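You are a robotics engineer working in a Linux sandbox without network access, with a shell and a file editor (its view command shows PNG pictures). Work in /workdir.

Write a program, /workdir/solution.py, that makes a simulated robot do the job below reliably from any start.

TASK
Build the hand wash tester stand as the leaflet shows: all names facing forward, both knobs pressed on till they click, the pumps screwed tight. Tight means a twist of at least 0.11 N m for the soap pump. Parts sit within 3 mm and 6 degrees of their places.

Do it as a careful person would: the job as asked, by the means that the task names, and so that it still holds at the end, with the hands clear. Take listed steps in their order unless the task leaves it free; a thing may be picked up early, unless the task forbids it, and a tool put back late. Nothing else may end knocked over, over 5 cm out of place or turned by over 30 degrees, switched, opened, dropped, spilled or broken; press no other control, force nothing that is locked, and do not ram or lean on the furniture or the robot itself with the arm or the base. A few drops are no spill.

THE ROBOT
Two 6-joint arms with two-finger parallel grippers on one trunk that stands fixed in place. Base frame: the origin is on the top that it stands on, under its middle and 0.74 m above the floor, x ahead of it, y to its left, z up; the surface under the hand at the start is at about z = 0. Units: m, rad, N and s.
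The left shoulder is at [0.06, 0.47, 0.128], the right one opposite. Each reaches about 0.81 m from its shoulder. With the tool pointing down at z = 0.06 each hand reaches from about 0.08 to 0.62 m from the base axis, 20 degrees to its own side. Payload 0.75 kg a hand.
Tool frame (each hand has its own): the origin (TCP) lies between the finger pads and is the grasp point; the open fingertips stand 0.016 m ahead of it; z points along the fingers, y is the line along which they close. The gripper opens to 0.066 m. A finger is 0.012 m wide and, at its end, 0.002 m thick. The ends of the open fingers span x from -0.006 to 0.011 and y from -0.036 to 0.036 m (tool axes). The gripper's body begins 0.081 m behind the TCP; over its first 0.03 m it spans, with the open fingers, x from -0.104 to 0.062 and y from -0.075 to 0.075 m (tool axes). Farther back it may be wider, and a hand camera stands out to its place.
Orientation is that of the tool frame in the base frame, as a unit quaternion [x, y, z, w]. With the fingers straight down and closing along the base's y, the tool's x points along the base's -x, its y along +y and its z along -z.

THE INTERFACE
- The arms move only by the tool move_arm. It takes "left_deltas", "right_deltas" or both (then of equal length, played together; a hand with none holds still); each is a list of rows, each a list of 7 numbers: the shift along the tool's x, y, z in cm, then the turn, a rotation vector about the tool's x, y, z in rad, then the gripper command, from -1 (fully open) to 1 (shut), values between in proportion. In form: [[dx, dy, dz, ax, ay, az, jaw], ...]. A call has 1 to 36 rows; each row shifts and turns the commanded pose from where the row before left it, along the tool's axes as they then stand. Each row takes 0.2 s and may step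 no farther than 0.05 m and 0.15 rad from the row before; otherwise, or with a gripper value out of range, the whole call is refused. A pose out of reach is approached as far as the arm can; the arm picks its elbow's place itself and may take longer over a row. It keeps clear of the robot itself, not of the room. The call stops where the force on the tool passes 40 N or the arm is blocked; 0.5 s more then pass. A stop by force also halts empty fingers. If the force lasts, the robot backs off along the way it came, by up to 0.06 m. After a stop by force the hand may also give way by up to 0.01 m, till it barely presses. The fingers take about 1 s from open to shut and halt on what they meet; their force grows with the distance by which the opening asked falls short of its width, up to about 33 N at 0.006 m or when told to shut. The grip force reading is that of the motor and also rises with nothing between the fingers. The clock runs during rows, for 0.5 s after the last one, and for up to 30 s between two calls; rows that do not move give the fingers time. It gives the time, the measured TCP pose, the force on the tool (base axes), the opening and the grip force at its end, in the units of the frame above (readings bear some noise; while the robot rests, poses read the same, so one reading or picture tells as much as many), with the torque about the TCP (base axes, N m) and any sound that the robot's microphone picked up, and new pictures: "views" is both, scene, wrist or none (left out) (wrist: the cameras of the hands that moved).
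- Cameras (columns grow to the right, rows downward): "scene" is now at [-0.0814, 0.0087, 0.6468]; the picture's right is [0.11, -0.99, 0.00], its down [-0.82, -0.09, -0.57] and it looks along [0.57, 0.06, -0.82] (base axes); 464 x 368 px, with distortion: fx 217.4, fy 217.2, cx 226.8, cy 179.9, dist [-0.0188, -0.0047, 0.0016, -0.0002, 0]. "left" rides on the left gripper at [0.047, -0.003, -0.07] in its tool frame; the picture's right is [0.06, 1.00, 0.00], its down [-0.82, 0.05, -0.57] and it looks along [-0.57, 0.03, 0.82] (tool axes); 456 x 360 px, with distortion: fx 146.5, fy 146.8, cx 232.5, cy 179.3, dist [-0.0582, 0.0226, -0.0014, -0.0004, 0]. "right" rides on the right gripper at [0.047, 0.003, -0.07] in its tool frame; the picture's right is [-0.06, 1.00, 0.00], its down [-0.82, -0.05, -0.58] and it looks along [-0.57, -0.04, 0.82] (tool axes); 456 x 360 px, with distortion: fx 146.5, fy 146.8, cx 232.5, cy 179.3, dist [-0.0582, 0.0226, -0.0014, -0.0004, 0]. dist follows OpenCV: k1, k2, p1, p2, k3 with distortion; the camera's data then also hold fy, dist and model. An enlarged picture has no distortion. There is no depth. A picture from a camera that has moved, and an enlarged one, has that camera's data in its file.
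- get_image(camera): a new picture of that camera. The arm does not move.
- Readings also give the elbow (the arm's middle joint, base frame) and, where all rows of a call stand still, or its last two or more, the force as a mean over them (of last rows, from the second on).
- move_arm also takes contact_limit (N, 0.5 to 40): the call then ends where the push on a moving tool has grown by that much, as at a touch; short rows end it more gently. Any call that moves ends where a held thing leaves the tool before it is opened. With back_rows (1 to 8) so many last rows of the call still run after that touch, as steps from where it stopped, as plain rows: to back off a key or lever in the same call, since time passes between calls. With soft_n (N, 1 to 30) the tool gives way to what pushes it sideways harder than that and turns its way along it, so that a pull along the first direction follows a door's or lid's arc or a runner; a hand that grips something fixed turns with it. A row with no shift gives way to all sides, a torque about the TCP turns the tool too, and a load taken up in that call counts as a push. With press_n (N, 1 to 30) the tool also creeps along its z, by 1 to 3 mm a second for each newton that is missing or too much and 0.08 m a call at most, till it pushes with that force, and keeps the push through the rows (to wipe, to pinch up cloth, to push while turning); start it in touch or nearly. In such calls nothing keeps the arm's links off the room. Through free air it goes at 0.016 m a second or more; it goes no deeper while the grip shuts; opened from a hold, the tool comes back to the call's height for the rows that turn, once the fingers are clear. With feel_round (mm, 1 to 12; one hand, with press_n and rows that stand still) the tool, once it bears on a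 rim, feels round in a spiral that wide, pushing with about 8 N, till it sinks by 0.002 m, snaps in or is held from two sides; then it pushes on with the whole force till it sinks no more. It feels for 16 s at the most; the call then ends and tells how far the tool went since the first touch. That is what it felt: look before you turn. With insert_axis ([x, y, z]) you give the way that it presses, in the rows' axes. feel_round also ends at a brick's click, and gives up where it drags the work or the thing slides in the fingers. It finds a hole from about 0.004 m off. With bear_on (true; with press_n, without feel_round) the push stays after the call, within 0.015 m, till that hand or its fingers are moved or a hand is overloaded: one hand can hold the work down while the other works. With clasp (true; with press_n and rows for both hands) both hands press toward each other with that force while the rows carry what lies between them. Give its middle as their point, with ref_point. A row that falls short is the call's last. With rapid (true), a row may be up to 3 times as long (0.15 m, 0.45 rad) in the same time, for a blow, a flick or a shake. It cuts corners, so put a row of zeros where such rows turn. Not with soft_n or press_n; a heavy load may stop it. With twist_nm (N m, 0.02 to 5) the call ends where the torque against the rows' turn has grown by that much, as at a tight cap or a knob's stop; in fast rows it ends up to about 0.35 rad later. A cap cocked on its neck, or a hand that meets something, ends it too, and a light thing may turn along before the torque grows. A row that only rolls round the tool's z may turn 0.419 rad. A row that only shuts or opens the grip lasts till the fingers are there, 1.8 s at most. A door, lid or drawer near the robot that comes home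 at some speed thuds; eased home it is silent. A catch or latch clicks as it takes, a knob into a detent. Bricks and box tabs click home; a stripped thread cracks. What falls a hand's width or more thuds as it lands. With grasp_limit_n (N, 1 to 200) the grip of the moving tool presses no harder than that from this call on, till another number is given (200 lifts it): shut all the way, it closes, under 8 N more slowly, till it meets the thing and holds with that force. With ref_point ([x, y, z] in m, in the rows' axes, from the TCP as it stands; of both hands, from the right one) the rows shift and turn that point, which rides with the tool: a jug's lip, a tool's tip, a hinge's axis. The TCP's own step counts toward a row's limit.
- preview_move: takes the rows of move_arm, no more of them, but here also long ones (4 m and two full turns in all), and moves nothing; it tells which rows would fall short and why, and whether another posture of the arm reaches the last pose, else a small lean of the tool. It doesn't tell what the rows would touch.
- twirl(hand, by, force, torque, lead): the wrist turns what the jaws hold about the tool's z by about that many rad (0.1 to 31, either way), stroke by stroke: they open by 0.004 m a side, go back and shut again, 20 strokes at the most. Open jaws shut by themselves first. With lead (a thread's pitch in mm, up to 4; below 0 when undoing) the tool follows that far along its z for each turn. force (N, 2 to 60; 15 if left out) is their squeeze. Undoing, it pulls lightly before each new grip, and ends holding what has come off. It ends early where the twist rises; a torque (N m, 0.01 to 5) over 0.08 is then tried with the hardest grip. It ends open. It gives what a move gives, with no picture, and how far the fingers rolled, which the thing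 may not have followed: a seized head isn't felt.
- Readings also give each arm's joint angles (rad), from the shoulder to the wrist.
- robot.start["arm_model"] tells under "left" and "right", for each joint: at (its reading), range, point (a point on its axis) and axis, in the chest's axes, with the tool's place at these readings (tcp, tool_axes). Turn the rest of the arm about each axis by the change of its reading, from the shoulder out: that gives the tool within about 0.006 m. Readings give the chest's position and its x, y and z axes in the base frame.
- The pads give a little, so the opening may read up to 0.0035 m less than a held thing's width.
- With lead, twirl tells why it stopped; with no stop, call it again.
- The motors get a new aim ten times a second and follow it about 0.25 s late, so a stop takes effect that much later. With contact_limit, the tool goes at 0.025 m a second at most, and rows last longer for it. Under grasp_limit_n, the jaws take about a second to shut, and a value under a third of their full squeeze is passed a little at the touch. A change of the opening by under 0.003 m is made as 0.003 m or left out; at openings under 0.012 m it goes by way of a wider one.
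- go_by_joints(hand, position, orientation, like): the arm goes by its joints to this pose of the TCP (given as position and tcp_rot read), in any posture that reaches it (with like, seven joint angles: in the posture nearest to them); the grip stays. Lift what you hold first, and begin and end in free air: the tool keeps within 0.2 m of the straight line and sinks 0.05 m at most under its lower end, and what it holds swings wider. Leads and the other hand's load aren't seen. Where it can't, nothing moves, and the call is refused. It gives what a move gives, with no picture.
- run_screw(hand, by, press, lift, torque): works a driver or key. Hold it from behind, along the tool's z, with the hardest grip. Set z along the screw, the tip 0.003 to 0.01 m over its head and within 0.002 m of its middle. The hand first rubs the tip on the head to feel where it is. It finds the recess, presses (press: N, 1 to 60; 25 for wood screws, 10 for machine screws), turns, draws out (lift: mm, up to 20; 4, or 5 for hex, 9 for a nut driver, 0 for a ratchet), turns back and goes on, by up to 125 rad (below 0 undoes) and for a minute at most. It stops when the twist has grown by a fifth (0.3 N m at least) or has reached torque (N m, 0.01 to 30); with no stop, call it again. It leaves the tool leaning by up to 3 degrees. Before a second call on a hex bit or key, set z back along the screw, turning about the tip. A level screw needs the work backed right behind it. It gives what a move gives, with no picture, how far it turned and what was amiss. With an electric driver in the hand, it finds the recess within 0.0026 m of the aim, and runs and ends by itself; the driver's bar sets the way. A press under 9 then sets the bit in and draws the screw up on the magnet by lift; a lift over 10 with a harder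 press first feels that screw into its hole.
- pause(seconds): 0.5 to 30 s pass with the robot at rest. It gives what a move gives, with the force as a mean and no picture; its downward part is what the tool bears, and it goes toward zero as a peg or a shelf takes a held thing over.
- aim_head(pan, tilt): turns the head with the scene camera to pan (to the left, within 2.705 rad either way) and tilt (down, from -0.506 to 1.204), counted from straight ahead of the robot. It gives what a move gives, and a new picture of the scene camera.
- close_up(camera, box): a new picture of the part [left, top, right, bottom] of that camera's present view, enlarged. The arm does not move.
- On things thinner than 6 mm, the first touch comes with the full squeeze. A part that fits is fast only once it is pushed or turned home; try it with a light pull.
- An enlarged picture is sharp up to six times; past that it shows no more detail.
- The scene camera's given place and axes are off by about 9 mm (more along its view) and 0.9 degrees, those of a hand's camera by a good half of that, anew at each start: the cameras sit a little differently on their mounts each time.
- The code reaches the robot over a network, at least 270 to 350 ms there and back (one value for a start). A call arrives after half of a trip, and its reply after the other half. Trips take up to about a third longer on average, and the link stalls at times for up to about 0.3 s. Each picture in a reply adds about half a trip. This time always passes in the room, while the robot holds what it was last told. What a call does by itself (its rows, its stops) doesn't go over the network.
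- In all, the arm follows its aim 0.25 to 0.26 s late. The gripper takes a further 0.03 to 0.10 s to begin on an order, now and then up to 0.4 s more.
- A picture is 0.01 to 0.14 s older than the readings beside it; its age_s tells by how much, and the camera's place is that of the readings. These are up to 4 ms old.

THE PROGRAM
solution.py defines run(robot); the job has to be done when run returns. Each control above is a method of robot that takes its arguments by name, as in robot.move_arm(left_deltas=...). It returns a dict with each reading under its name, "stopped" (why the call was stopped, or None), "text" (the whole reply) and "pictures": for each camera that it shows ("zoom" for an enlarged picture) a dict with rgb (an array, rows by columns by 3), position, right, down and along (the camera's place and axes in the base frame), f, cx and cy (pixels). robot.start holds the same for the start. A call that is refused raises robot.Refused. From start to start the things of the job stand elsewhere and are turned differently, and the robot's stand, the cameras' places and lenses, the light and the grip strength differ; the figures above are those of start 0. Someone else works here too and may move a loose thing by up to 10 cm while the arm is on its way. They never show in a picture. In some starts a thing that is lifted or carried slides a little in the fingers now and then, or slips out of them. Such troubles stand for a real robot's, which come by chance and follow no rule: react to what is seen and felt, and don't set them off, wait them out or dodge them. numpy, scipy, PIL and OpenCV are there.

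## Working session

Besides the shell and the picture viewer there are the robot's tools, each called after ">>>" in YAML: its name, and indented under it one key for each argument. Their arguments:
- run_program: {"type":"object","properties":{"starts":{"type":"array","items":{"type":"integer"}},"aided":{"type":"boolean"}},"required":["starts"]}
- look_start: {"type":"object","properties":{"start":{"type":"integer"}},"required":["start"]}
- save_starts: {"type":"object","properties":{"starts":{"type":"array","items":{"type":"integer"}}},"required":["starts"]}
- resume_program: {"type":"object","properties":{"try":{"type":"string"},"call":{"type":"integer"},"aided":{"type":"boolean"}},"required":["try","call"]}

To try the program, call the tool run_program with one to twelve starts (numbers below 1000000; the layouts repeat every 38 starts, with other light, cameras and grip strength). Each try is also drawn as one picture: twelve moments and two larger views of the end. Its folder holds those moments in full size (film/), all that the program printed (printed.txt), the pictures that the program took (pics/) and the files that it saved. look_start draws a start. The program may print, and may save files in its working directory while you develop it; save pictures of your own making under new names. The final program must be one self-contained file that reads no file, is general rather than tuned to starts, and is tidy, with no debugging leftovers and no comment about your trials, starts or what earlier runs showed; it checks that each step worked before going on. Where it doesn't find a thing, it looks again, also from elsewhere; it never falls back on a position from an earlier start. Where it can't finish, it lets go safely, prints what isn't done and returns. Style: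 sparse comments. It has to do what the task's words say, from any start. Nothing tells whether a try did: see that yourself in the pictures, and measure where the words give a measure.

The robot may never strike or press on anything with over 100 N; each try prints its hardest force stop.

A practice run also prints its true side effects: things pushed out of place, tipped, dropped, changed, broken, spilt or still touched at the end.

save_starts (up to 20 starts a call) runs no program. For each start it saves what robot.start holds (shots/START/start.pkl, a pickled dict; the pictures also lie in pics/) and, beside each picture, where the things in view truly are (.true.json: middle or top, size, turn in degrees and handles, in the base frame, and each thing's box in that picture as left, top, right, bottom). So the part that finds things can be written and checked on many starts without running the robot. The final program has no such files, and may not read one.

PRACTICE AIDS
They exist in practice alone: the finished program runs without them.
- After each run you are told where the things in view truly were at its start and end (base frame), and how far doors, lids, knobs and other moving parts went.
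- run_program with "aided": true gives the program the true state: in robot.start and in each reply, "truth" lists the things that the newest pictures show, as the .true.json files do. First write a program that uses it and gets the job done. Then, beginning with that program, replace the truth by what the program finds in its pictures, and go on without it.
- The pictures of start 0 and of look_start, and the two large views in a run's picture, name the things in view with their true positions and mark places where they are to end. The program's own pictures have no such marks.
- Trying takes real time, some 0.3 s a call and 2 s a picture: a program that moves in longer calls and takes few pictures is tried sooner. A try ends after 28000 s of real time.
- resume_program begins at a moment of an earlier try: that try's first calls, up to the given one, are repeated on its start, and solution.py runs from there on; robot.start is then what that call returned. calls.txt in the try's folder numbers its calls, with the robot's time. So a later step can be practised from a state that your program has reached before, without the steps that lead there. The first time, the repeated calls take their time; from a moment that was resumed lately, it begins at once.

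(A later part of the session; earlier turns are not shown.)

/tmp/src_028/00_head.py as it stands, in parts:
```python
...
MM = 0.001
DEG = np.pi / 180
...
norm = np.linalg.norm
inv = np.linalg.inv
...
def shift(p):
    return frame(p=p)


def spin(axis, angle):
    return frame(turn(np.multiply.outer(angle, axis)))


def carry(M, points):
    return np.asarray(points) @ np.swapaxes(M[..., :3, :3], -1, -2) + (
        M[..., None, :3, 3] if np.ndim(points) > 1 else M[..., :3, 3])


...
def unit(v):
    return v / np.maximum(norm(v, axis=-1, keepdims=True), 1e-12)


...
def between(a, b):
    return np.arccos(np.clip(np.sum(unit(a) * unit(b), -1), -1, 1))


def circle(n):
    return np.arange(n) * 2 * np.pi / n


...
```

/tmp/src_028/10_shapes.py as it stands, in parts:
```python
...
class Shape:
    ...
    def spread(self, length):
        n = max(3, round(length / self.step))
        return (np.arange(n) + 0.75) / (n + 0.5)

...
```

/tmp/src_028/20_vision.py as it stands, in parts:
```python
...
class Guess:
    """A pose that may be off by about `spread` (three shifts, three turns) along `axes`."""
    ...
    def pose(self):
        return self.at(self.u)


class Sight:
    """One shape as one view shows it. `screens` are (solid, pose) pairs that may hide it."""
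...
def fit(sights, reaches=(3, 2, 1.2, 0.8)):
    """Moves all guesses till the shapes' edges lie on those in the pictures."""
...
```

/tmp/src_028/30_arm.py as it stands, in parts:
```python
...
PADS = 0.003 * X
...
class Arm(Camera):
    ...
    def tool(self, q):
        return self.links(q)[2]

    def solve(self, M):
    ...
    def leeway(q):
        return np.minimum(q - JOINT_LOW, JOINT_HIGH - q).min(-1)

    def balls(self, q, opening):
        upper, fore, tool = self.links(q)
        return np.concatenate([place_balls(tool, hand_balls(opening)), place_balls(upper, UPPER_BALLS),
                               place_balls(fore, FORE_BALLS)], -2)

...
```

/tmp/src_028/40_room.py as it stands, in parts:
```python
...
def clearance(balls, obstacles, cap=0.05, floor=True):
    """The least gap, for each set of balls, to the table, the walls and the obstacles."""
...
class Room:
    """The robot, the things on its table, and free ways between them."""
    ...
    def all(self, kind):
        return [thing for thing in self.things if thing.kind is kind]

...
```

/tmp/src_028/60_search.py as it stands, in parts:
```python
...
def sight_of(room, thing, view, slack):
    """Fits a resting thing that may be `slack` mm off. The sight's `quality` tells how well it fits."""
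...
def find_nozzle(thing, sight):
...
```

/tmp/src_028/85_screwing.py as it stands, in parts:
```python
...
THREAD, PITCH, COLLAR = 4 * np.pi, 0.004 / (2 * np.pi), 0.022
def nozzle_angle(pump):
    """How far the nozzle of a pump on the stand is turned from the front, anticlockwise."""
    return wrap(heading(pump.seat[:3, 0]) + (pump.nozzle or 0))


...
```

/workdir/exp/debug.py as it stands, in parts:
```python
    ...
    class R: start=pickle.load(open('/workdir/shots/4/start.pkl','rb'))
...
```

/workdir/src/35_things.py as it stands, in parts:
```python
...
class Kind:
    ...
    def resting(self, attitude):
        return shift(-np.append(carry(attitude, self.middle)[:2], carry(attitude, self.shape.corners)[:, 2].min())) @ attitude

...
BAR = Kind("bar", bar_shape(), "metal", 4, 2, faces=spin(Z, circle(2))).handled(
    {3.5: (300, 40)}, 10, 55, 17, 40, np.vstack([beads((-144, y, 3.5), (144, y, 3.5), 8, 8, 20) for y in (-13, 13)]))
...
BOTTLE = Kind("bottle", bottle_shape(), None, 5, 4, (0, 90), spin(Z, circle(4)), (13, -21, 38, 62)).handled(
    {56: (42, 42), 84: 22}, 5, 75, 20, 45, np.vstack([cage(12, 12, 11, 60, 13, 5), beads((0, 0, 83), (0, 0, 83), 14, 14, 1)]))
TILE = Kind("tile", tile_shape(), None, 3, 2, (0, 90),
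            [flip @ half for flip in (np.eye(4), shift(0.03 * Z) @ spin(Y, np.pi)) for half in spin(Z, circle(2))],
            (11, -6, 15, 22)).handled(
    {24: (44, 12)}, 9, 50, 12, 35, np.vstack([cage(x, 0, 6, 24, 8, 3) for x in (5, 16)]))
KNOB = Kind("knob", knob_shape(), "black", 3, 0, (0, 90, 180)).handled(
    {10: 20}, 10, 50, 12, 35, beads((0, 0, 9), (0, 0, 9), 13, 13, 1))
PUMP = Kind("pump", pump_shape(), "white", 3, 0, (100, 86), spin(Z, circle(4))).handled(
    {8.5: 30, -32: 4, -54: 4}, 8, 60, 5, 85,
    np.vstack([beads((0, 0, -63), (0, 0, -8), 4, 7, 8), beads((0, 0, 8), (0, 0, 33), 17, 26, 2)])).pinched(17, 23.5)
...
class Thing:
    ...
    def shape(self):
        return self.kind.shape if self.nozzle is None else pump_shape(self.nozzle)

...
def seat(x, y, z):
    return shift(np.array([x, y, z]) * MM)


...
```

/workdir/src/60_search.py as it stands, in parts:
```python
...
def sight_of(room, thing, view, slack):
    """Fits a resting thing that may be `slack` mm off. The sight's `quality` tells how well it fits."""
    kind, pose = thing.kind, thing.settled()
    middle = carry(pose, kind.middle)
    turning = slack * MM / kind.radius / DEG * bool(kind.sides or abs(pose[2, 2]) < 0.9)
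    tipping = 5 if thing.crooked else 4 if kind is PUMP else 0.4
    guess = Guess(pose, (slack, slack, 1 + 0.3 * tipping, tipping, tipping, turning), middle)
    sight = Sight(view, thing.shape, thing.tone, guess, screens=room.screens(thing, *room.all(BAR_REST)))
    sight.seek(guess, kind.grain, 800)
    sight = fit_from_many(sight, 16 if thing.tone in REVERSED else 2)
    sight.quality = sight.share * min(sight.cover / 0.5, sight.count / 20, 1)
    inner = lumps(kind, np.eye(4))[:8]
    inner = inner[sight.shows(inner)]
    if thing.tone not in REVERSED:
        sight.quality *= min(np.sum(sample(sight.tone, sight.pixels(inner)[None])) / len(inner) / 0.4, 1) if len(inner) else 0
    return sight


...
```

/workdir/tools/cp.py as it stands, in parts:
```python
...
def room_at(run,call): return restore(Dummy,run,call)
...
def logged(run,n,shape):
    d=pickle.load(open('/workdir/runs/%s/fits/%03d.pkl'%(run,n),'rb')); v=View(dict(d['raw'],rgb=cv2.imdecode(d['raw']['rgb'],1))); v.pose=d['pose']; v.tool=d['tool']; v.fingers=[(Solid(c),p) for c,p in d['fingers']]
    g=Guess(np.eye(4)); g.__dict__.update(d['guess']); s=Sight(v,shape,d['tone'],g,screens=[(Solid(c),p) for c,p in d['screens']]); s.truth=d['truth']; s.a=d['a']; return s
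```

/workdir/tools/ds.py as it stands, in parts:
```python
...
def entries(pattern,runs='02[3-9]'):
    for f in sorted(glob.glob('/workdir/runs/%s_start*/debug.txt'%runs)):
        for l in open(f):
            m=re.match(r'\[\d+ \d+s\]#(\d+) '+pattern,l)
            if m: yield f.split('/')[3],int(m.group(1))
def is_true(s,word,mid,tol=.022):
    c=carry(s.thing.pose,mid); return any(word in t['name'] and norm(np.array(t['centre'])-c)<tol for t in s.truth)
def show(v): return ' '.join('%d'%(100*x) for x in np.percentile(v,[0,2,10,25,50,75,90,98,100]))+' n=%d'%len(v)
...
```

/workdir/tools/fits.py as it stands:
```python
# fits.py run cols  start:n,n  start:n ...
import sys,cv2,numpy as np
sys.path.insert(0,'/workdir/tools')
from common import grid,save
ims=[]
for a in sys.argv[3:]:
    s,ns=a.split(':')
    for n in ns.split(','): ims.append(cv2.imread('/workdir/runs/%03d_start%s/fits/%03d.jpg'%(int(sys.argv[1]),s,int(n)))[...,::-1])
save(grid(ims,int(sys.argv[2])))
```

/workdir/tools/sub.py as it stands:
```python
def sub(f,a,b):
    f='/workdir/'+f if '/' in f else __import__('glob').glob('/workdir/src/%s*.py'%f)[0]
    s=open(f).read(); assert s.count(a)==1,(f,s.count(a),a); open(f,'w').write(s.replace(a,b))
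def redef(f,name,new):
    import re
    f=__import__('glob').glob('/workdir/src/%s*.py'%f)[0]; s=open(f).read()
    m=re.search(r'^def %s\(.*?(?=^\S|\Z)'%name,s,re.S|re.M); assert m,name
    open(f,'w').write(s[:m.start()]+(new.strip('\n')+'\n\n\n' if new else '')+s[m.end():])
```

```bash
cd /workdir; cat runs/028_start5/printed.txt | tail -20; grep -n "FAILED" runs/028_start5/debug.txt | head -20; cat tools/dbg.sh; cat tools/cp.py; cat exp/full.py exp/res.py
```

```text
pump: the fingers came off the pump
pump: no hand reaches over the pump
pump: no hand reaches over the pump
pump: no hand reaches over the pump
pump: no hand reaches over the pump
pump: no hand reaches over the pump
pump: no hand reaches over the pump
pump: no hand reaches over the pump
pump: no hand reaches over the pump
Not done: pump
418:[502 1294s] FAILED pump the fingers came off the pump
421:[509 1306s] FAILED pump no hand reaches over the pump
424:[512 1309s] FAILED pump no hand reaches over the pump
427:[515 1312s] FAILED pump no hand reaches over the pump
529:[681 1777s] FAILED pump no hand reaches over the pump
532:[684 1780s] FAILED pump no hand reaches over the pump
535:[687 1783s] FAILED pump no hand reaches over the pump
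538:[690 1786s] FAILED pump no hand reaches over the pump
541:[693 1789s] FAILED pump no hand reaches over the pump
#!/bin/sh
# dbg.sh run_start [from-call] [to-call]
awk -v a=${2:-0} -v b=${3:-99999} '{n=substr($1,2)+0} n>=a && n<=b' /workdir/runs/$1/debug.txt | sed -E 's/(base.*\]) \[.*\]$/\1/; s/ +/ /g; s/\[ /[/g; s/([0-9]\.[0-9])[0-9]([] ])/\1\2/g; s/^\[([0-9]+) [0-9]+s\]/\1/' | cut -c1-220
# offline: room from a checkpoint, views from pics
exec(open('/workdir/tools/dev.py').read())
import os,json; os.makedirs('/tmp/w',exist_ok=True); os.chdir('/tmp/w'); exec(open('/workdir/exp/debug.py').read())
class Dummy:
    start=pickle.load(open('/workdir/shots/4/start.pkl','rb')); Refused=KeyError
    def pause(**k): return Dummy.start
def room_at(run,call): return restore(Dummy,run,call)
def pic(run,name):
    f='/workdir/runs/%s/pics/%s'%(run,name); d=json.load(open(f+'.json')); d['rgb']=cv2.imread(f+'.png')[...,::-1]; return View(d)
def logged(run,n,shape):
    d=pickle.load(open('/workdir/runs/%s/fits/%03d.pkl'%(run,n),'rb')); v=View(dict(d['raw'],rgb=cv2.imdecode(d['raw']['rgb'],1))); v.pose=d['pose']; v.tool=d['tool']; v.fingers=[(Solid(c),p) for c,p in d['fingers']]
    g=Guess(np.eye(4)); g.__dict__.update(d['guess']); s=Sight(v,shape,d['tone'],g,screens=[(Solid(c),p) for c,p in d['screens']]); s.truth=d['truth']; s.a=d['a']; return s
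def run(robot):
    room=restore(robot,RUN,CALL)
    if RUN<'021':
        for t in room.things: t.done=t.done or t.placed and t.kind is not PUMP
    carry_out(room); leave(room); finale(room)
```

```bash
cd /workdir; tools/dbg.sh 028_start5 470 512; ls runs/028_start5/cp_* | tr '\n' ' '
```

```text
470#192 base 0.831 291 [-0.2 0.0 -0.5 0.0 -0.1 -0.3]
471#193 pump 0.866 0.893 [0.5 0.7 -0.5 -0.1 -0.5 -0.2]
474 at grasp [-1.2 -0.8 -0.9 -0.2 0.2 0.0]
475 collar 29.1 [-1.0 -1.0 -0.6] -0.005 0.0 False
478 rolled 5.414 5.414 [1.5 0.3 -2.2] 0.01
481#194 base 0.751 214 [0.2 0.1 -0.2 -0.0 0.1 0.2]
482#195 pump 0.846 0.841 [-0.6 1.0 -0.0 -0.0 -0.3 2.0]
486 at grasp [-2.5 -1.2 -3.0 -0.3 0.1 0.1]
487 collar 28.8 [-2.5 -1.1 -2.7] 0.899 5.379 False
490 rolled 5.8 11.259 [0.1 -0.2 -3.3] 0.06
493#196 base 0.7 198 [0. 0.0 -0.3 0.0 0.0 0.0]
494#197 pump 0.896 0.878 [-0.5 0.8 0.2 0.0 -0.5 3. ]
497 at grasp [-0.5 0.4 1.8 0.3 -0.0 0.0]
498 collar 29.3 [-0.3 -0.4 1.7] 1.355 11.206 False
500 rolled 1.051 12.257 [1.0 2.3 0.6] 0.04
502 rolled 1.196 13.453 [10.9 -6.9 -3.7] 0.01
502 FAILED pump the fingers came off the pump
509#198 base 0.776 361 [0.9 1.0 -2.0 -0.1 -0.3 -0.1]
509 CHECKPOINT 509
509 FAILED pump no hand reaches over the pump
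512#199 base 0.7 376 [0.1 0.3 0.2 0.0 0.0 -0.0]
512 CHECKPOINT 512
512 FAILED pump no hand reaches over the pump
runs/028_start5/cp_124.pkl runs/028_start5/cp_126.pkl runs/028_start5/cp_148.pkl runs/028_start5/cp_150.pkl runs/028_start5/cp_173.pkl runs/028_start5/cp_175.pkl runs/028_start5/cp_195.pkl runs/028_start5/cp_218.pkl runs/028_start5/cp_220.pkl runs/028_start5/cp_241.pkl runs/028_start5/cp_243.pkl runs/028_start5/cp_265.pkl runs/028_start5/cp_267.pkl runs/028_start5/cp_287.pkl runs/028_start5/cp_289.pkl runs/028_start5/cp_309.pkl runs/028_start5/cp_310.pkl runs/028_start5/cp_333.pkl runs/028_start5/cp_356.pkl runs/028_start5/cp_376.pkl runs/028_start5/cp_432.pkl runs/028_start5/cp_454.pkl runs/028_start5/cp_509.pkl runs/028_start5/cp_512.pkl runs/028_start5/cp_515.pkl runs/028_start5/cp_518.pkl runs/028_start5/cp_537.pkl runs/028_start5/cp_607.pkl runs/028_start5/cp_625.pkl runs/028_start5/cp_681.pkl runs/028_start5/cp_684.pkl runs/028_start5/cp_687.pkl runs/028_start5/cp_690.pkl runs/028_start5/cp_693.pkl runs/028_start5/cp_695.pkl runs/028_start5/cp_73.pkl runs/028_start5/cp_96.pkl runs/028_start5/cp_98.pkl 
```

```bash
cd /workdir; cat > /tmp/q.py <<'E'
exec(open('/workdir/tools/cp.py').read())
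for c in (454,509):
    room=room_at('028_start5',c)
    pump=[p for p in room.all(PUMP) if p.placed and not p.done][0]
    print(c,pump.pose[:3,3],pump.wound,nozzle_angle(pump))
    for t in room.all(PUMP)+room.all(KNOB): print('  ',t.name,t.placed,t.done,None if t.pose is None else t.pose[:3,3]*1000,t.nozzle, nozzle_angle(t) if t.placed else '')
    for arm in room.arms:
        tools = shift(pump.pose[:3, 3] + COLLAR * Z) @ spin(Z, circle(12)) @ spin(Y, np.pi) @ shift(-PADS)
        q=arm.solve(tools)
        print(arm.name,arm.leeway(q-arm.zero))
        for op in (0,0.042):
          for t in room.things:
            if t is not pump and t.pose is not None:
                g=clearance(arm.balls(q,op),[(s,t.pose) for s in t.shape.solids])
                if g.min()<0.001: print('   ',op,t.name,g*1000)
E
python /tmp/q.py
```

```text
454 [ 0.32 -0.04  0.1 ] 0 -2.0071286397934793
   pump True True [323.19 143.2   89.88] 0 0.03134436130964424
   pump True False [320.06 -36.76  98.04] 1.3962634015954636 -2.0071286397934793
   pump False False [  88.35 -166.52   18.53] 1.5707963267948966 
   pump False False [129.54 -40.15  11.93] 1.3962634015954636 
   knob True True [319.22 -82.77  85.89] None 0.5235987755982987
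   knob True True [323.99 189.19  85.58] None -2.3561944901923457
left [ 0.02  0.06  0.09  0.11  0.03  0.11  0.09  0.05  0.01 -0.02 -0.03 -0.02]
right [ 0.61  0.61  0.6   0.61  0.61  0.62  0.62  0.24 -0.05  0.47  0.62  0.62]
509 [ 0.32 -0.04  0.09] 13.453494294346854 -0.8918435113220831
   pump True True [323.14 143.21  89.65] 0 0.03134436130964424
   pump True False [319.87 -36.76  89.83] 0 -0.8918435113220831
   pump False False [  88.35 -166.52   18.53] 1.5707963267948966 
   pump False False [129.54 -40.15  11.93] 1.3962634015954636 
   knob True True [319.02 -82.75  85.68] None 0.5235987755982987
   knob True True [323.97 189.2   85.35] None -2.3561944901923457
left [0.09 0.12 0.15 0.15 0.03 0.16 0.14 0.11 0.08 0.06 0.05 0.06]
    0 purple bottle [-3.64 -3.64 -3.64 -3.64 -3.64 -3.64 -3.64 -3.64 -3.64 -3.64 -3.64 -3.64]
right [ 0.61  0.6   0.6   0.6   0.61  0.61  0.62  0.24 -0.05  0.47  0.62  0.61]
    0 purple bottle [-3.64 -3.64 -3.64 -3.64 -3.64 -3.64 -3.64 -3.64 -3.64 -3.64 -3.64 -3.64]
```

```bash
cd /workdir; for s in 5 12 38 41; do echo == $s; tools/dbg.sh 028_start$s | grep -E "collar|rolled|twist_nm" | awk '/collar/{c=$0} /rolled/{ if ($4>11.9) {if(c)print c; c=""; print $0}} /twist_nm/{ if ($0 ~ /torque/) print substr($0,1,4) "   STOP" substr($0,index($0,"torque")+0,90)}' ; done
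```

```text
== 5
420 collar 29.1 [0. 0.3 0.7] 2.449 10.075 False
422 rolled 2.168 12.244 [3.6 -0.6 0.1] 0.01
423    STOPtorque grew by the amount asked.
424 rolled 0.345 12.588 [3.8 -0.8 -0.2] -0.06
425    STOPtorque grew by the amount asked.
426 rolled 0.043 12.631 [3.7 -0.8 -0.3] -0.03
498 collar 29.3 [-0.3 -0.4 1.7] 1.355 11.206 False
500 rolled 1.051 12.257 [1.0 2.3 0.6] 0.04
502 rolled 1.196 13.453 [10.9 -6.9 -3.7] 0.01
595 collar 29.3 [0.5 -0.7 0.0] 2.385 10.179 False
597 rolled 2.065 12.244 [3.7 -0.1 -0.9] -0.07
598    STOPtorque grew by the amount asked.
599 rolled 0.326 12.5 [3.1 -0.7 -1.3] 0.02
600    STOPtorque grew by the amount asked.
601 rolled 0.0 12.609 [2.9 -0.4 -1.3] -0.01
669 collar 29.3 [2.3 -0.3 -0.4] 2.342 10.208 False
671 rolled 2.037 12.245 [0.2 -1.6 -0.5] 0.01
672    STOPtorque grew by the amount asked.
673 rolled 0.305 12.5 [-0.7 -1.7 -1.2] -0.02
674    STOPtorque grew by the amount asked.
675 rolled 0.0 12.5 [-1.0 -1.4 -1.4 ] 0.02
== 12
476 collar 29.1 [0.7 0.1 2.2] 2.452 10.069 False
478 rolled 2.178 12.247 [0.1 -1.6 1.8] 0.05
479    STOPtorque grew by the amount asked.
480 rolled 0.345 12.592 [-0.8 -1.7 1.5 ] -0.02
481    STOPtorque grew by the amount asked.
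482 rolled 0.034 12.626 [-1.1 -1.9 1.4 ] -0.02
571 collar 29.1 [-0.8 0.2 1.1] 1.454 11.168 False
573 rolled 1.078 12.246 [0.5 1.4 1.0] -0.05
574    STOPtorque grew by the amount asked.
575 rolled 0.337 12.584 [1.8 1.6 0.6] 0.01
576    STOPtorque grew by the amount asked.
577 rolled 0.0 12.634 [1.7 1.1 0.6 ] 0.04
678 collar 29.4 [1.0 -0.7 1.2] 2.505 10.118 False
680 rolled 2.116 12.234 [-0.1 -2.7 0.5] 0.0
681    STOPtorque grew by the amount asked.
682 rolled 0.233 12.467 [-1. -2.3 0.5] 0.0
683    STOPtorque grew by the amount asked.
684 rolled 0.066 12.533 [-1.5 -2.8 0.1] 0.01
767 collar 29.1 [-0.3 -0.6 -2.3] 1.487 11.092 False
769 rolled 1.157 12.249 [0.0 1.0 -2.5] 0.0
770    STOPtorque grew by the amount asked.
771 rolled 0.929 13.178 [3.6 -0.8 -5.0] -0.02
773 rolled 0.2 13.468 [6.6 -3.6 -5.8] 0.1
782    STOPtorque grew by the amount asked.
781 collar 29.1 [0.1 -0.4 -1.2] 0.002 12.577 False
783 rolled 0.1 12.706 [1.3 0.4 -1.7] 0.02
785 rolled 0.291 12.997 [2.7 -0.5 -3.8] 0.02
794    STOPtorque grew by the amount asked.
793 collar 28.8 [0.2 0.4 -2.6] -0.041 12.619 False
795 rolled 0.124 12.743 [1.7 0.6 -3.1] -0.04
796    STOPtorque grew by the amount asked.
797 rolled 0.022 12.765 [1.8 0.7 -3.1] -0.04
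== 38
394 collar 29.2 [0.3 0.7 4.0] 0.651 11.864 False
396 rolled 0.391 12.255 [0.5 1.5 4.2] 0.07
397    STOPtorque grew by the amount asked.
398 rolled 0.417 12.672 [1.7 2.6 3.9] -0.01
399    STOPtorque grew by the amount asked.
400 rolled 0.115 12.787 [2.8 3.4 3.9] 0.05
470 collar 29.2 [-0.4 0.6 -0.7] 1.419 11.124 False
472 rolled 1.1 12.254 [0.7 -0.8 -0.8] 0.05
473    STOPtorque grew by the amount asked.
474 rolled 0.516 12.769 [0.1 -1.9 -0.7 ] 0.03
475    STOPtorque grew by the amount asked.
476 rolled 0.0 12.8 [0.0 -2.0 -0.6] -0.03
545 collar 29.2 [-0.9 0.8 0.0] 1.473 11.048 False
547 rolled 1.204 12.253 [0.8 -0.6 0.3] 0.02
548    STOPtorque grew by the amount asked.
549 rolled 0.337 12.5 [0.7 -2.0 -0.0] 0.02
550    STOPtorque grew by the amount asked.
551 rolled 0.029 12.619 [0.5 -2.2 -0. ] 0.04
638 collar 29.4 [1.3 1.6 0.0] 1.337 11.228 False
640 rolled 1.025 12.253 [1.4 -0.4 -0.4] -0.04
641    STOPtorque grew by the amount asked.
642 rolled 0.344 12.597 [0.5 -1.9 -0.1] -0.02
643    STOPtorque grew by the amount asked.
644 rolled 0.039 12.636 [0.4 -2.1 -0.1] -0.01
== 41
439 collar 29.3 [-0.5 1.4 1.1] 1.3 11.235 False
441 rolled 1.019 12.254 [1.4 1.1 1.2] 0.04
442    STOPtorque grew by the amount asked.
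443 rolled 0.329 12.583 [2.7 1.4 0.7] 0.01
444    STOPtorque grew by the amount asked.
445 rolled 0.042 12.625 [2.9 1.3 0.7] 0.02
512 collar 29.3 [1.8 -0.9 0.4 ] 2.689 9.817 False
514 rolled 2.432 12.249 [1.6 -2.4 0.0] -0.01
515    STOPtorque grew by the amount asked.
516 rolled 0.319 12.568 [1.8 -2.4 -0.2] -0.03
517    STOPtorque grew by the amount asked.
518 rolled 0.034 12.602 [1.8 -2.5 -0.2] -0.04
604 collar 29.3 [0.2 -0.9 3.4] 2.612 9.914 False
606 rolled 2.336 12.2 [3.8 -1.0 3.2] 0.04
607    STOPtorque grew by the amount asked.
608 rolled 0.295 12.545 [4.2 -1.6 2.7] 0.06
609    STOPtorque grew by the amount asked.
610 rolled 0.188 12.733 [4.8 -1.9 2.2] 0.03
678 collar 29.3 [-2.1 0.8 -0.5] 1.439 11.121 False
680 rolled 1.129 12.2 [0.2 0.9 -0.8] 0.04
681    STOPtorque grew by the amount asked.
682 rolled 0.342 12.592 [1.4 0.4 -1.1] 0.1
683    STOPtorque grew by the amount asked.
684 rolled 0.159 12.752 [2.6 0.1 -1.3] -0.02
```

```bash
cd /workdir; grep -l -i "crack" runs/02*/debug.txt; cat > /tmp/n.py <<'E'
import re,glob,pickle,numpy as np
exec(open('/workdir/tools/cp.py').read())
for s in (38,41,44,54,57,4,5,10,12,15):
    run='028_start%d'%s
    last=max(int(re.findall(r'cp_(\d+)',f)[0]) for f in glob.glob('/workdir/runs/%s/cp_*'%run))
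    room=room_at(run,last)
    seq=[];cur=None
    for l in open('/workdir/runs/%s/debug.txt'%run):
        m=re.search(r'\] insert (\S+)',l)
        if m: cur=[float(m[1])]
        m=re.search(r'collar .*\] (\S+) (\S+) (True|False)',l)
        if m and float(m[2])==0:
            cur.append(round(np.degrees(float(m[1]))))
            if m[3]=='False': seq.append(cur)
    out=[]
    for c in seq:
        p=[p for p in room.all(PUMP) if abs(p.seat[0,3]-c[0])<.01][0]
        out.append('%s->%d'%(c[1:],round(np.degrees(nozzle_angle(p)))))
    print(s,*out)
E
python /tmp/n.py; tools/dbg.sh 028_start57 | grep -E "collar|pulled|rolled|felt" | sed -n '14,60p' | cut -c1-90 | grep -B8 -A8 "True" | tail -32
```

```text
38 [131, -3]->-3 [-101, -1]->-2 [-116, -3]->3 [80, 0]->5
41 [-115, 0]->5 [-81, -3]->4 [-116, -2]->-2 [-119, 0]->0
44 [-88, 0]->3 [-97, -7, 1]->-2 [-109, -3]->-7 [-102, -2]->4
54 [61, 0]->11 [-67, -1]->-2 [-84, 0]->-1 [-97, -1]->0
57 [153, 0]->-3 [-70, -2]->-2 [-97, -5, 55]->56 [166, 2]->11
4 [-72, -3]->7 [-101, 1]->4 [-60, 3]->3 [-106, 1]->2
5 [-68, -2]->2 [-121, 0]->-51 [-57, -5, 0]->5 [-97, -1]->5
10 [-93, 0]->4 [-85, 0]->6 [-87, -2]->3 [-103]->-101
12 [-86, -3]->1 [-6, 3]->9 [170, -157, 3]->15 [-103, -5, 1]->-2
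15 [-85, 0]->3 [-85, -2]->5 [-96, 0]->3 [-114, -12, 3]->7
504 collar 29.2 [0.4 0.4 0.4] -0.0 0.0 False
507 rolled 4.383 4.383 [-1.0 -1.2 -0.6] 0.02
516 collar 29.2 [0.9 -1.8 2.3] 1.903 4.3 False
519 rolled 5.873 10.223 [0.7 -2.8 1. ] 0.0
527 collar 29.4 [1.1 -1.3 2.8] 2.334 10.202 False
529 rolled 2.044 12.246 [-0.4 -2.4 1.7] -0.01
531 rolled 0.475 12.721 [-1.6 -1.9 1.2] -0.03
533 rolled 0.026 12.747 [-1.6 -1.8 1.1] 0.04
553 felt [-0.9 -1.9 -0.5 1.5 -1.5 0.1] 29.0
564 collar 29.0 [0.4 -1.4 -0.5] -1.691 0.0 True
566 pulled 8.901 [-2.4, -4.2, -2.0]
570 felt [-1.9 -2.5 -1.4 1.8 -1.8 -1.0] 28.3
578 collar 28.8 [0.1 -1.7 -1.2] -0.087 0.0 True
580 pulled 11.2 [-0.4, 0.0, 0.6]
584 felt [2.7 -1.5 1.0 1.7 -1.1 0.5] 28.6
592 collar 29.2 [1.0 0.3 2.3] 0.961 0.0 False
595 rolled 5.893 5.893 [1.8 0.8 0.6] -0.02
603 collar 29.2 [-1.9 0.7 0.1] 1.313 5.931 False
605 rolled 3.636 9.567 [2.1 0.8 -0.4] 0.01
614 collar 29.2 [0.1 0.7 0.4] -2.307 9.551 False
616 rolled 2.698 12.249 [-0.5 -0.0 -0.1] -0.01
618 rolled 0.245 12.494 [0.0 1.0 -0.2] 0.04
620 rolled 0.1 12.654 [0.0 1.1 -0.4] 0.01
659 felt [-1.6 -0.0 -1.4 -1.9 -0.7 0.0] 28.6
670 collar 29.0 [0.6 -1.1 -0.0] 2.898 0.0 True
672 pulled 8.102 [0.3, -0.4, -0.8]
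677 felt [-6.3 0.4 -0.6 -2.4 -2.7 0.9] 29.0
685 collar 29.2 [-1.2 -0.1 0.3] 0.032 0.0 False
688 rolled 4.313 4.313 [2.2 -2.5 -0.1] -0.01
697 collar 29.2 [0.0 -0.5 0.2] 2.0 4.285 False
700 rolled 5.869 10.154 [1.6 -1.6 -0.6] -0.02
708 collar 29.2 [0.5 -0.1 -0.5] 2.4 10.129 False
```

```bash
cd /workdir
for s in 38 41 44 54 57 4 5 8 10 12 15; do echo -n "$s: "; tools/dbg.sh 028_start$s | awk '/ take pump/{t=1} t&&/ insert /{printf "%s ", $NF; t=0} /FAILED pump the pump (has|won)/{printf "X "}' ; echo; done; tools/dbg.sh 028_start8 | grep -n -A14 "take pump" | tail -32 | cut -c1-130; cat /tmp/h.py; cat tools/ds.py
```

```text
38: ] -0.3] -0.3] -0.4] 
41: -0.3] -0.3] -0.3] -0.6] 
44: -0.3] -0.3] -0.5] ] 
54: -0.7] -0.3] ] -0.6] 
57: -0.8] ] -0.3] -0.6] 
4: ] ] -0.1] -0.1] 
5: ] -0.6] -0.3] -0.6] 
8: ] -0.3] -0.6] -0.7] X 
10: ] -0.6] -0.6] -0.6] 
12: ] -0.1] -0.3] -0.6] 
15: ] -0.3] -0.6] -0.2] 
432-553 >> move_arm {'press_n': 10, 'feel_round': 6} the right: [0.001, -0.0019, -0.0018]
433-554 felt [3.3 -0.8 -2.0 1.9 -1.4 1.3] 28.8
434-558#194 base 0.776 388 [-0.0 -3.3 0.7 0.0 0.0 0.3]
435-558 CHECKPOINT 558
--
468:614 take pump right [0.5 -0.3 0.0] [0.0 -0.0 -1. ]
469-616#206 measure pump 0.744 1.0 [-0.3 -0.0 -0.7 3.2 1.2 0.2]
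470-618 at grasp [0.5 1.4 0.1 -0.0 -0.1 0.2]
471-619 gripped pump 29.1 27.1
472-621#207 held pump 0.802 89 [-0.9 0.0 1.1 -0.1 -0.8 -0.9]
473-621 detour -2.189 16
474-621 stage [0.1 0.0 0.0]
475-624#208 held pump 0.6 75 [0.0 -0.0 0.0 -0.0 0. -0.0]
476-630#209 measure pump 0.779 1.0 [2.5 6.6 -2.7 -10.4 3.5 0.3]
477-632#210 base 0.833 380 [-0.0 0.3 0.1 -0.0 0.0 -0.0]
478-633#211 measure pump 0.772 1.0 [-1.3 -0.9 1.9 2.8 -8.3 -0.2]
479-633 CHECKPOINT 633
480:633 take pump right [0.1 0.0 0.0] [-0.3 0.5 -0.7]
481-635#212 measure pump 0.675 1.0 [2.3 1.4 1.5 5.7 0.1 -0.6]
482-637 at grasp [-0.0 0.6 0.5 0.0 0.1 -0.3]
483-638 gripped pump 28.5 27.0
484-640#213 held pump 0.809 38 [2.6 0.2 4.4 -0.4 11.5 -0.4]
485-640 insert 0.0 [-0.3 0.4 -0.7]
486-642#214 held pump 0.5 26 [0.0 -0.1 0.1 -0.0 -0.0 -0.0]
487-642#215 base 0.8 251 [-0.4 -0.2 1.4 0.0 -0.0 0.0]
488-644#216 held pump 0.696 87 [3.1 -0.3 -2.7 0.4 -49.7 0.7]
489-644#217 base 0.743 211 [-0.4 0.0 -1. 0.2 0.0 -0.1]
490-644 FAILED pump the pump has slid in the fingers
491-652#218 base 0.3 189 [0.1 0.6 -0.3 -0.2 0.0 -0.0]
492-653#219 base 0.207 85 [3.4 -13.2 0.4 -0.0 0.0 1.8]
493-654#220 base 0.175 76 [0.1 -2.8 -0.2 -0.0 -0.0 0.4]
494-654 FAILED pump the base is nowhere to be seen
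exec(open('/workdir/tools/ds.py').read())
room=Room(Dummy); t0=time.time()
K={'bottle':BOTTLE,'tile':TILE,'bar':BAR,'knob':KNOB,'pump':PUMP}; R={}
for run,n in list(entries('held','026'))[int(sys.argv[1])::2]:
    s=logged(run,n,PUMP.shape); kind=K[s.a[1].split()[-1]]
    if s.a[2]>.8 and np.abs(s.a[4]).max()<1.5: continue
    t=Thing(kind,s.tone_name if kind.tone is None else None); room.screens=lambda *a: s.screens
    r=refit(room,t,s.view,s.thing.start,[(4, 0.6, 4, 1.5, 8, 1.5), (7, 0.6, 7, 1.5, 22, 1.5)],s.view.tool[:3,:3])
    d=offset(inv(s.view.tool)@s.thing.start,inv(s.view.tool)@r.thing.pose,carry(inv(s.view.tool),s.thing.pivot))/U6
    if np.abs(d).max()>3 or r.share<.42 or np.abs(s.a[4]).max()>3: print(run[9:],n,s.a[1],'%.2f'%s.a[2],s.a[4][[0,2,4]].round(),'-> %.2f'%r.share,d[[0,2,4]].round())
# offline evaluation of logged fits: python tools/ds.py
exec(open('/workdir/tools/cp.py').read())
import re
def entries(pattern,runs='02[3-9]'):
    for f in sorted(glob.glob('/workdir/runs/%s_start*/debug.txt'%runs)):
        for l in open(f):
            m=re.match(r'\[\d+ \d+s\]#(\d+) '+pattern,l)
            if m: yield f.split('/')[3],int(m.group(1))
def is_true(s,word,mid,tol=.022):
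    c=carry(s.thing.pose,mid); return any(word in t['name'] and norm(np.array(t['centre'])-c)<tol for t in s.truth)
def show(v): return ' '.join('%d'%(100*x) for x in np.percentile(v,[0,2,10,25,50,75,90,98,100]))+' n=%d'%len(v)
def regrade(s,tries=1):
    g=s.thing; s.thing=Guess(g.pose,(0,)*6,g.pivot); s.thing.spread=g.spread
    s=fit_from_many(s,tries); return s,s.share*min(s.cover/.5,s.count/20,1)
def pumps():
    T,F=[],[]
    for run,n in entries('measure pump [01]'):
        s=logged(run,n,PUMP.shape); t=is_true(s,'pump',PUMP.middle)
        if t and s.a[2]<.5: continue
        s,q=regrade(s,1 if t else 4); (T if t else F).append((round(float(q),2),run[1:3]+'/'+run[9:],n))
    print('true',show([x[0] for x in T]),sorted(T)[:8]); print('false',show([x[0] for x in F]),sorted(F)[-8:])
```

```bash
cd /workdir; cat > /tmp/g.py <<'E'
exec(open('/workdir/tools/ds.py').read())
rows=[]
for run,n in entries('held pump','028'):
    s=logged(run,n,PUMP.shape); g=inv(s.view.tool)@s.thing.pose
    ray=unit(carry(s.thing.pose,PUMP.holds[0])-s.view.pose[:3,3])
    rows.append((np.degrees(between(ray,-s.thing.pose[:3,2])),s.a[2],s.a[3],abs(s.a[4][4])))
r=np.array(rows)
for lo in range(0,180,15):
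    m=(r[:,0]>=lo)&(r[:,0]<lo+15)
    if m.any(): print(lo,m.sum(),'share',np.percentile(r[m,1],[10,50]).round(2),'count',np.median(r[m,2]),'pitch changes >3:',(r[m,3]>3).sum())
E
python /tmp/g.py; python tools/fits.py 028 3 8:209,212,213,214,216 13:115
```

```text
0 5 share [0.6  0.74] count 31.0 pitch changes >3: 1
15 60 share [0.64 0.75] count 42.0 pitch changes >3: 3
30 47 share [0.63 0.74] count 52.0 pitch changes >3: 0
60 3 share [0.69 0.7 ] count 87.0 pitch changes >3: 1
75 6 share [0.43 0.68] count 82.5 pitch changes >3: 0
90 20 share [0.63 0.7 ] count 91.0 pitch changes >3: 0
105 12 share [0.52 0.66] count 82.0 pitch changes >3: 0
120 6 share [0.63 0.68] count 74.0 pitch changes >3: 0
135 2 share [0.81 0.9 ] count 22.5 pitch changes >3: 0
150 2 share [0.81 0.84] count 59.5 pitch changes >3: 0
```

View /workdir/view/a.png

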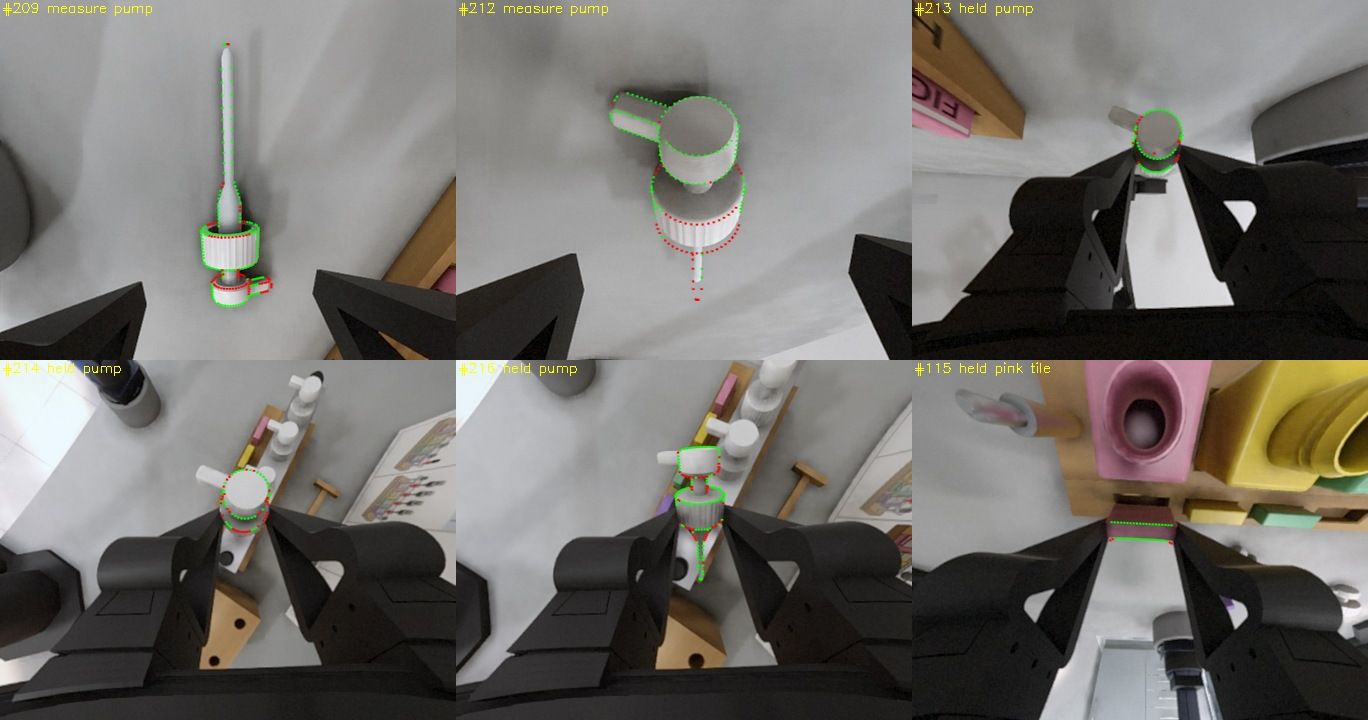

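```bash
cd /workdir; cat > /tmp/ed1.py <<'E'
exec(open('/workdir/tools/sub.py').read())
sub('60','''    middle = carry(pose, kind.middle)
    turning = slack * MM / kind.radius / DEG * bool(kind.sides or abs(pose[2, 2]) < 0.9)
    tipping = 5 if thing.crooked else 4 if kind is PUMP else 0.4
    guess = Guess(pose, (slack, slack, 1 + 0.3 * tipping, tipping, tipping, turning), middle)
''','''    pivot = carry(pose, kind.holds[0] if kind is PUMP else kind.middle)  # a pump rocks on its collar
    turning = slack * MM / kind.radius / DEG * bool(kind.sides or abs(pose[2, 2]) < 0.9)
    tipping = 6 if thing.crooked or kind is PUMP else 0.4
    guess = Guess(pose, (slack, slack, 2.5 if thing.crooked else 1.1, tipping, tipping, turning), pivot)
''')
E
python /tmp/ed1.py; cat > /tmp/t.py <<'E'
exec(open('/workdir/tools/ds.py').read())
room=Room(Dummy); rows=[]
for run,n in list(entries('measure pump [01]','028'))[int(sys.argv[1])::2]:
    s=logged(run,n,PUMP.shape)
    if not is_true(s,'pump',PUMP.middle) or s.thing.start[2,2]>.9 or s.a[2]<.5: continue
    c=carry(s.thing.pose,PUMP.middle); tr=min([t for t in s.truth if 'pump' in t['name']],key=lambda t:norm(np.array(t['centre'])-c))
    t=Thing(PUMP); t.pose=s.thing.start; t.rest=PUMP.resting(t.pose); room.screens=lambda *a: s.screens
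    find_nozzle(t,s)
    r=sight_of(room,t,s.view,norm(s.thing.spread[0])/MM)
    f=lambda x:np.degrees(between(x.thing.pose[:3,2],Z))-tr['tilt']
    rows.append((tr['tilt'],f(s),f(r),s.a[2],r.quality,s.view.tool is not None))
    if abs(f(s))>4 or abs(f(r))>4 or r.quality<.55: print(run[9:],n,np.round(rows[-1],2))
r=np.array(rows)
for h in (0,1):
    m=r[:,5]==h; print(h,m.sum(),'rms',np.sqrt((r[m,1:3]**2).mean(0)),'q',r[m,3:5].mean(0))
print(np.unique(r[:,0].round(),return_counts=True))
E
export OMP_NUM_THREADS=1 OPENBLAS_NUM_THREADS=1; time (python /tmp/t.py 0 > /tmp/o0 & python /tmp/t.py 1 > /tmp/o1; wait); cat /tmp/o0 /tmp/o1
```

```text
10 163 [92.    5.44  0.43  0.69  0.81  1.  ]
10 189 [90.    5.98  1.65  0.65  0.79  1.  ]
10 236 [100.   -10.76  -1.     0.5    0.75   1.  ]
8 212 [90.    6.13  1.49  0.68  0.85  1.  ]
0 35 rms [0.58 0.92] q [0.81 0.83]
1 36 rms [2.85 1.3 ] q [0.84 0.86]
(array([ 90.,  92., 100., 101.]), array([ 6,  2, 61,  2]))
10 191 [90.    4.91  1.43  0.63  0.77  0.  ]
10 193 [100.   -10.77  -1.01   0.51   0.75   1.  ]
0 29 rms [1.35 0.84] q [0.81 0.83]
1 36 rms [2.29 1.37] q [0.84 0.84]
(array([ 90.,  92., 100., 101.]), array([ 6,  1, 57,  1]))
real	0m39.651s
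user	1m13.473s
sys	0m0.967s
```

```bash
cd /workdir; cat > /tmp/h2.py <<'E'
exec(open('/workdir/tools/ds.py').read())
K={'bottle':BOTTLE,'tile':TILE,'bar':BAR,'knob':KNOB,'pump':PUMP}; R={}
for run,n in list(entries('held','02[68]')):
    s=logged(run,n,PUMP.shape); kind=K[s.a[1].split()[-1]]
    if kind not in (TILE,BOTTLE,BAR): continue
    sh=[]
    for tone in (s.tone_name,'metal'):
        st=Sight(s.view,kind.shape,tone,Guess(s.thing.start,(1,.6,1,.3,.3,.3),s.thing.pivot,s.view.tool[:3,:3]),screens=s.screens); fit([st],(1.5,1,.8)); sh+=[st.share,st.good.sum()]
    R.setdefault(kind.name,[]).append(sh)
    if np.abs(s.a[4]).max()>3:
        m=Sight(s.view,kind.shape,s.tone_name,Guess(s.thing.pose,(.1,)*6),screens=s.screens); fit([m],(.8,))
        print(run[1:3],run[9:],n,s.a[1],'%.2f'%s.a[2],m.good.sum(),s.a[4][[0,2,4]].round(),np.round(sh,2))
for k,v in R.items(): v=np.array(v); print(k,show(v[:,0]),'|',show(v[:,2]))
E
python /tmp/h2.py
```

```text
26 16 137 bar 0.75 134 [-0. -1. -4.] [ 0.44 80.    0.44 80.  ]
26 2 47 yellow bottle 0.98 92 [0. 5. 0.] [ 0.34 48.    0.49 67.  ]
26 2 58 pink bottle 0.96 101 [ 1.  4. -1.] [ 0.54 70.    0.3  43.  ]
26 2 59 pink bottle 0.70 72 [ 1.  6. -2.] [ 0.27 45.    0.47 55.  ]
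26 2 103 green tile 0.68 31 [ -1.   1. -19.] [ 0.45 23.    0.57 39.  ]
26 2 106 green tile 1.00 63 [ 2. -2. 17.] [ 0.59 26.    0.45 20.  ]
26 3 88 purple tile 1.00 46 [-0. -0. -5.] [ 0.52 23.    0.7  31.  ]
26 6 95 green tile 0.65 27 [ -1.   1. -12.] [ 0.48 27.    0.66 41.  ]
26 6 137 bar 0.94 207 [ 0. -1. -9.] [ 0.19 48.    0.19 48.  ]
26 7 146 bar 0.89 170 [-0. -1. -5.] [ 0.48 87.    0.48 87.  ]
26 7 149 bar 0.94 190 [0. 7. 0.] [ 0.43 77.    0.43 77.  ]
28 12 146 bar 0.88 168 [-0. -2. 11.] [ 0.14 34.    0.14 34.  ]
28 13 115 pink tile 0.91 20 [ -4.  -1. -30.] [ 0.42 22.    0.94 68.  ]
28 41 138 bar 0.87 198 [ 0. -1. -3.] [  0.5 107.    0.5 107. ]
28 44 56 yellow bottle 1.00 82 [ 1. 11. -1.] [ 0.36 45.    0.43 42.  ]
28 5 84 purple tile 1.00 46 [-2. -1. -3.] [ 0.55 24.    0.8  35.  ]
28 54 72 pink bottle 1.00 82 [-2.  4.  4.] [ 0.83 68.    0.35 38.  ]
bottle 26 56 67 75 90 95 98 100 100 n=254 | 30 50 73 81 86 90 93 95 97 n=254
tile 41 43 44 51 100 100 100 100 100 n=256 | 27 44 62 86 95 100 100 100 100 n=256
bar 13 30 65 79 86 95 97 98 99 n=75 | 13 30 65 79 86 95 97 98 99 n=75
```

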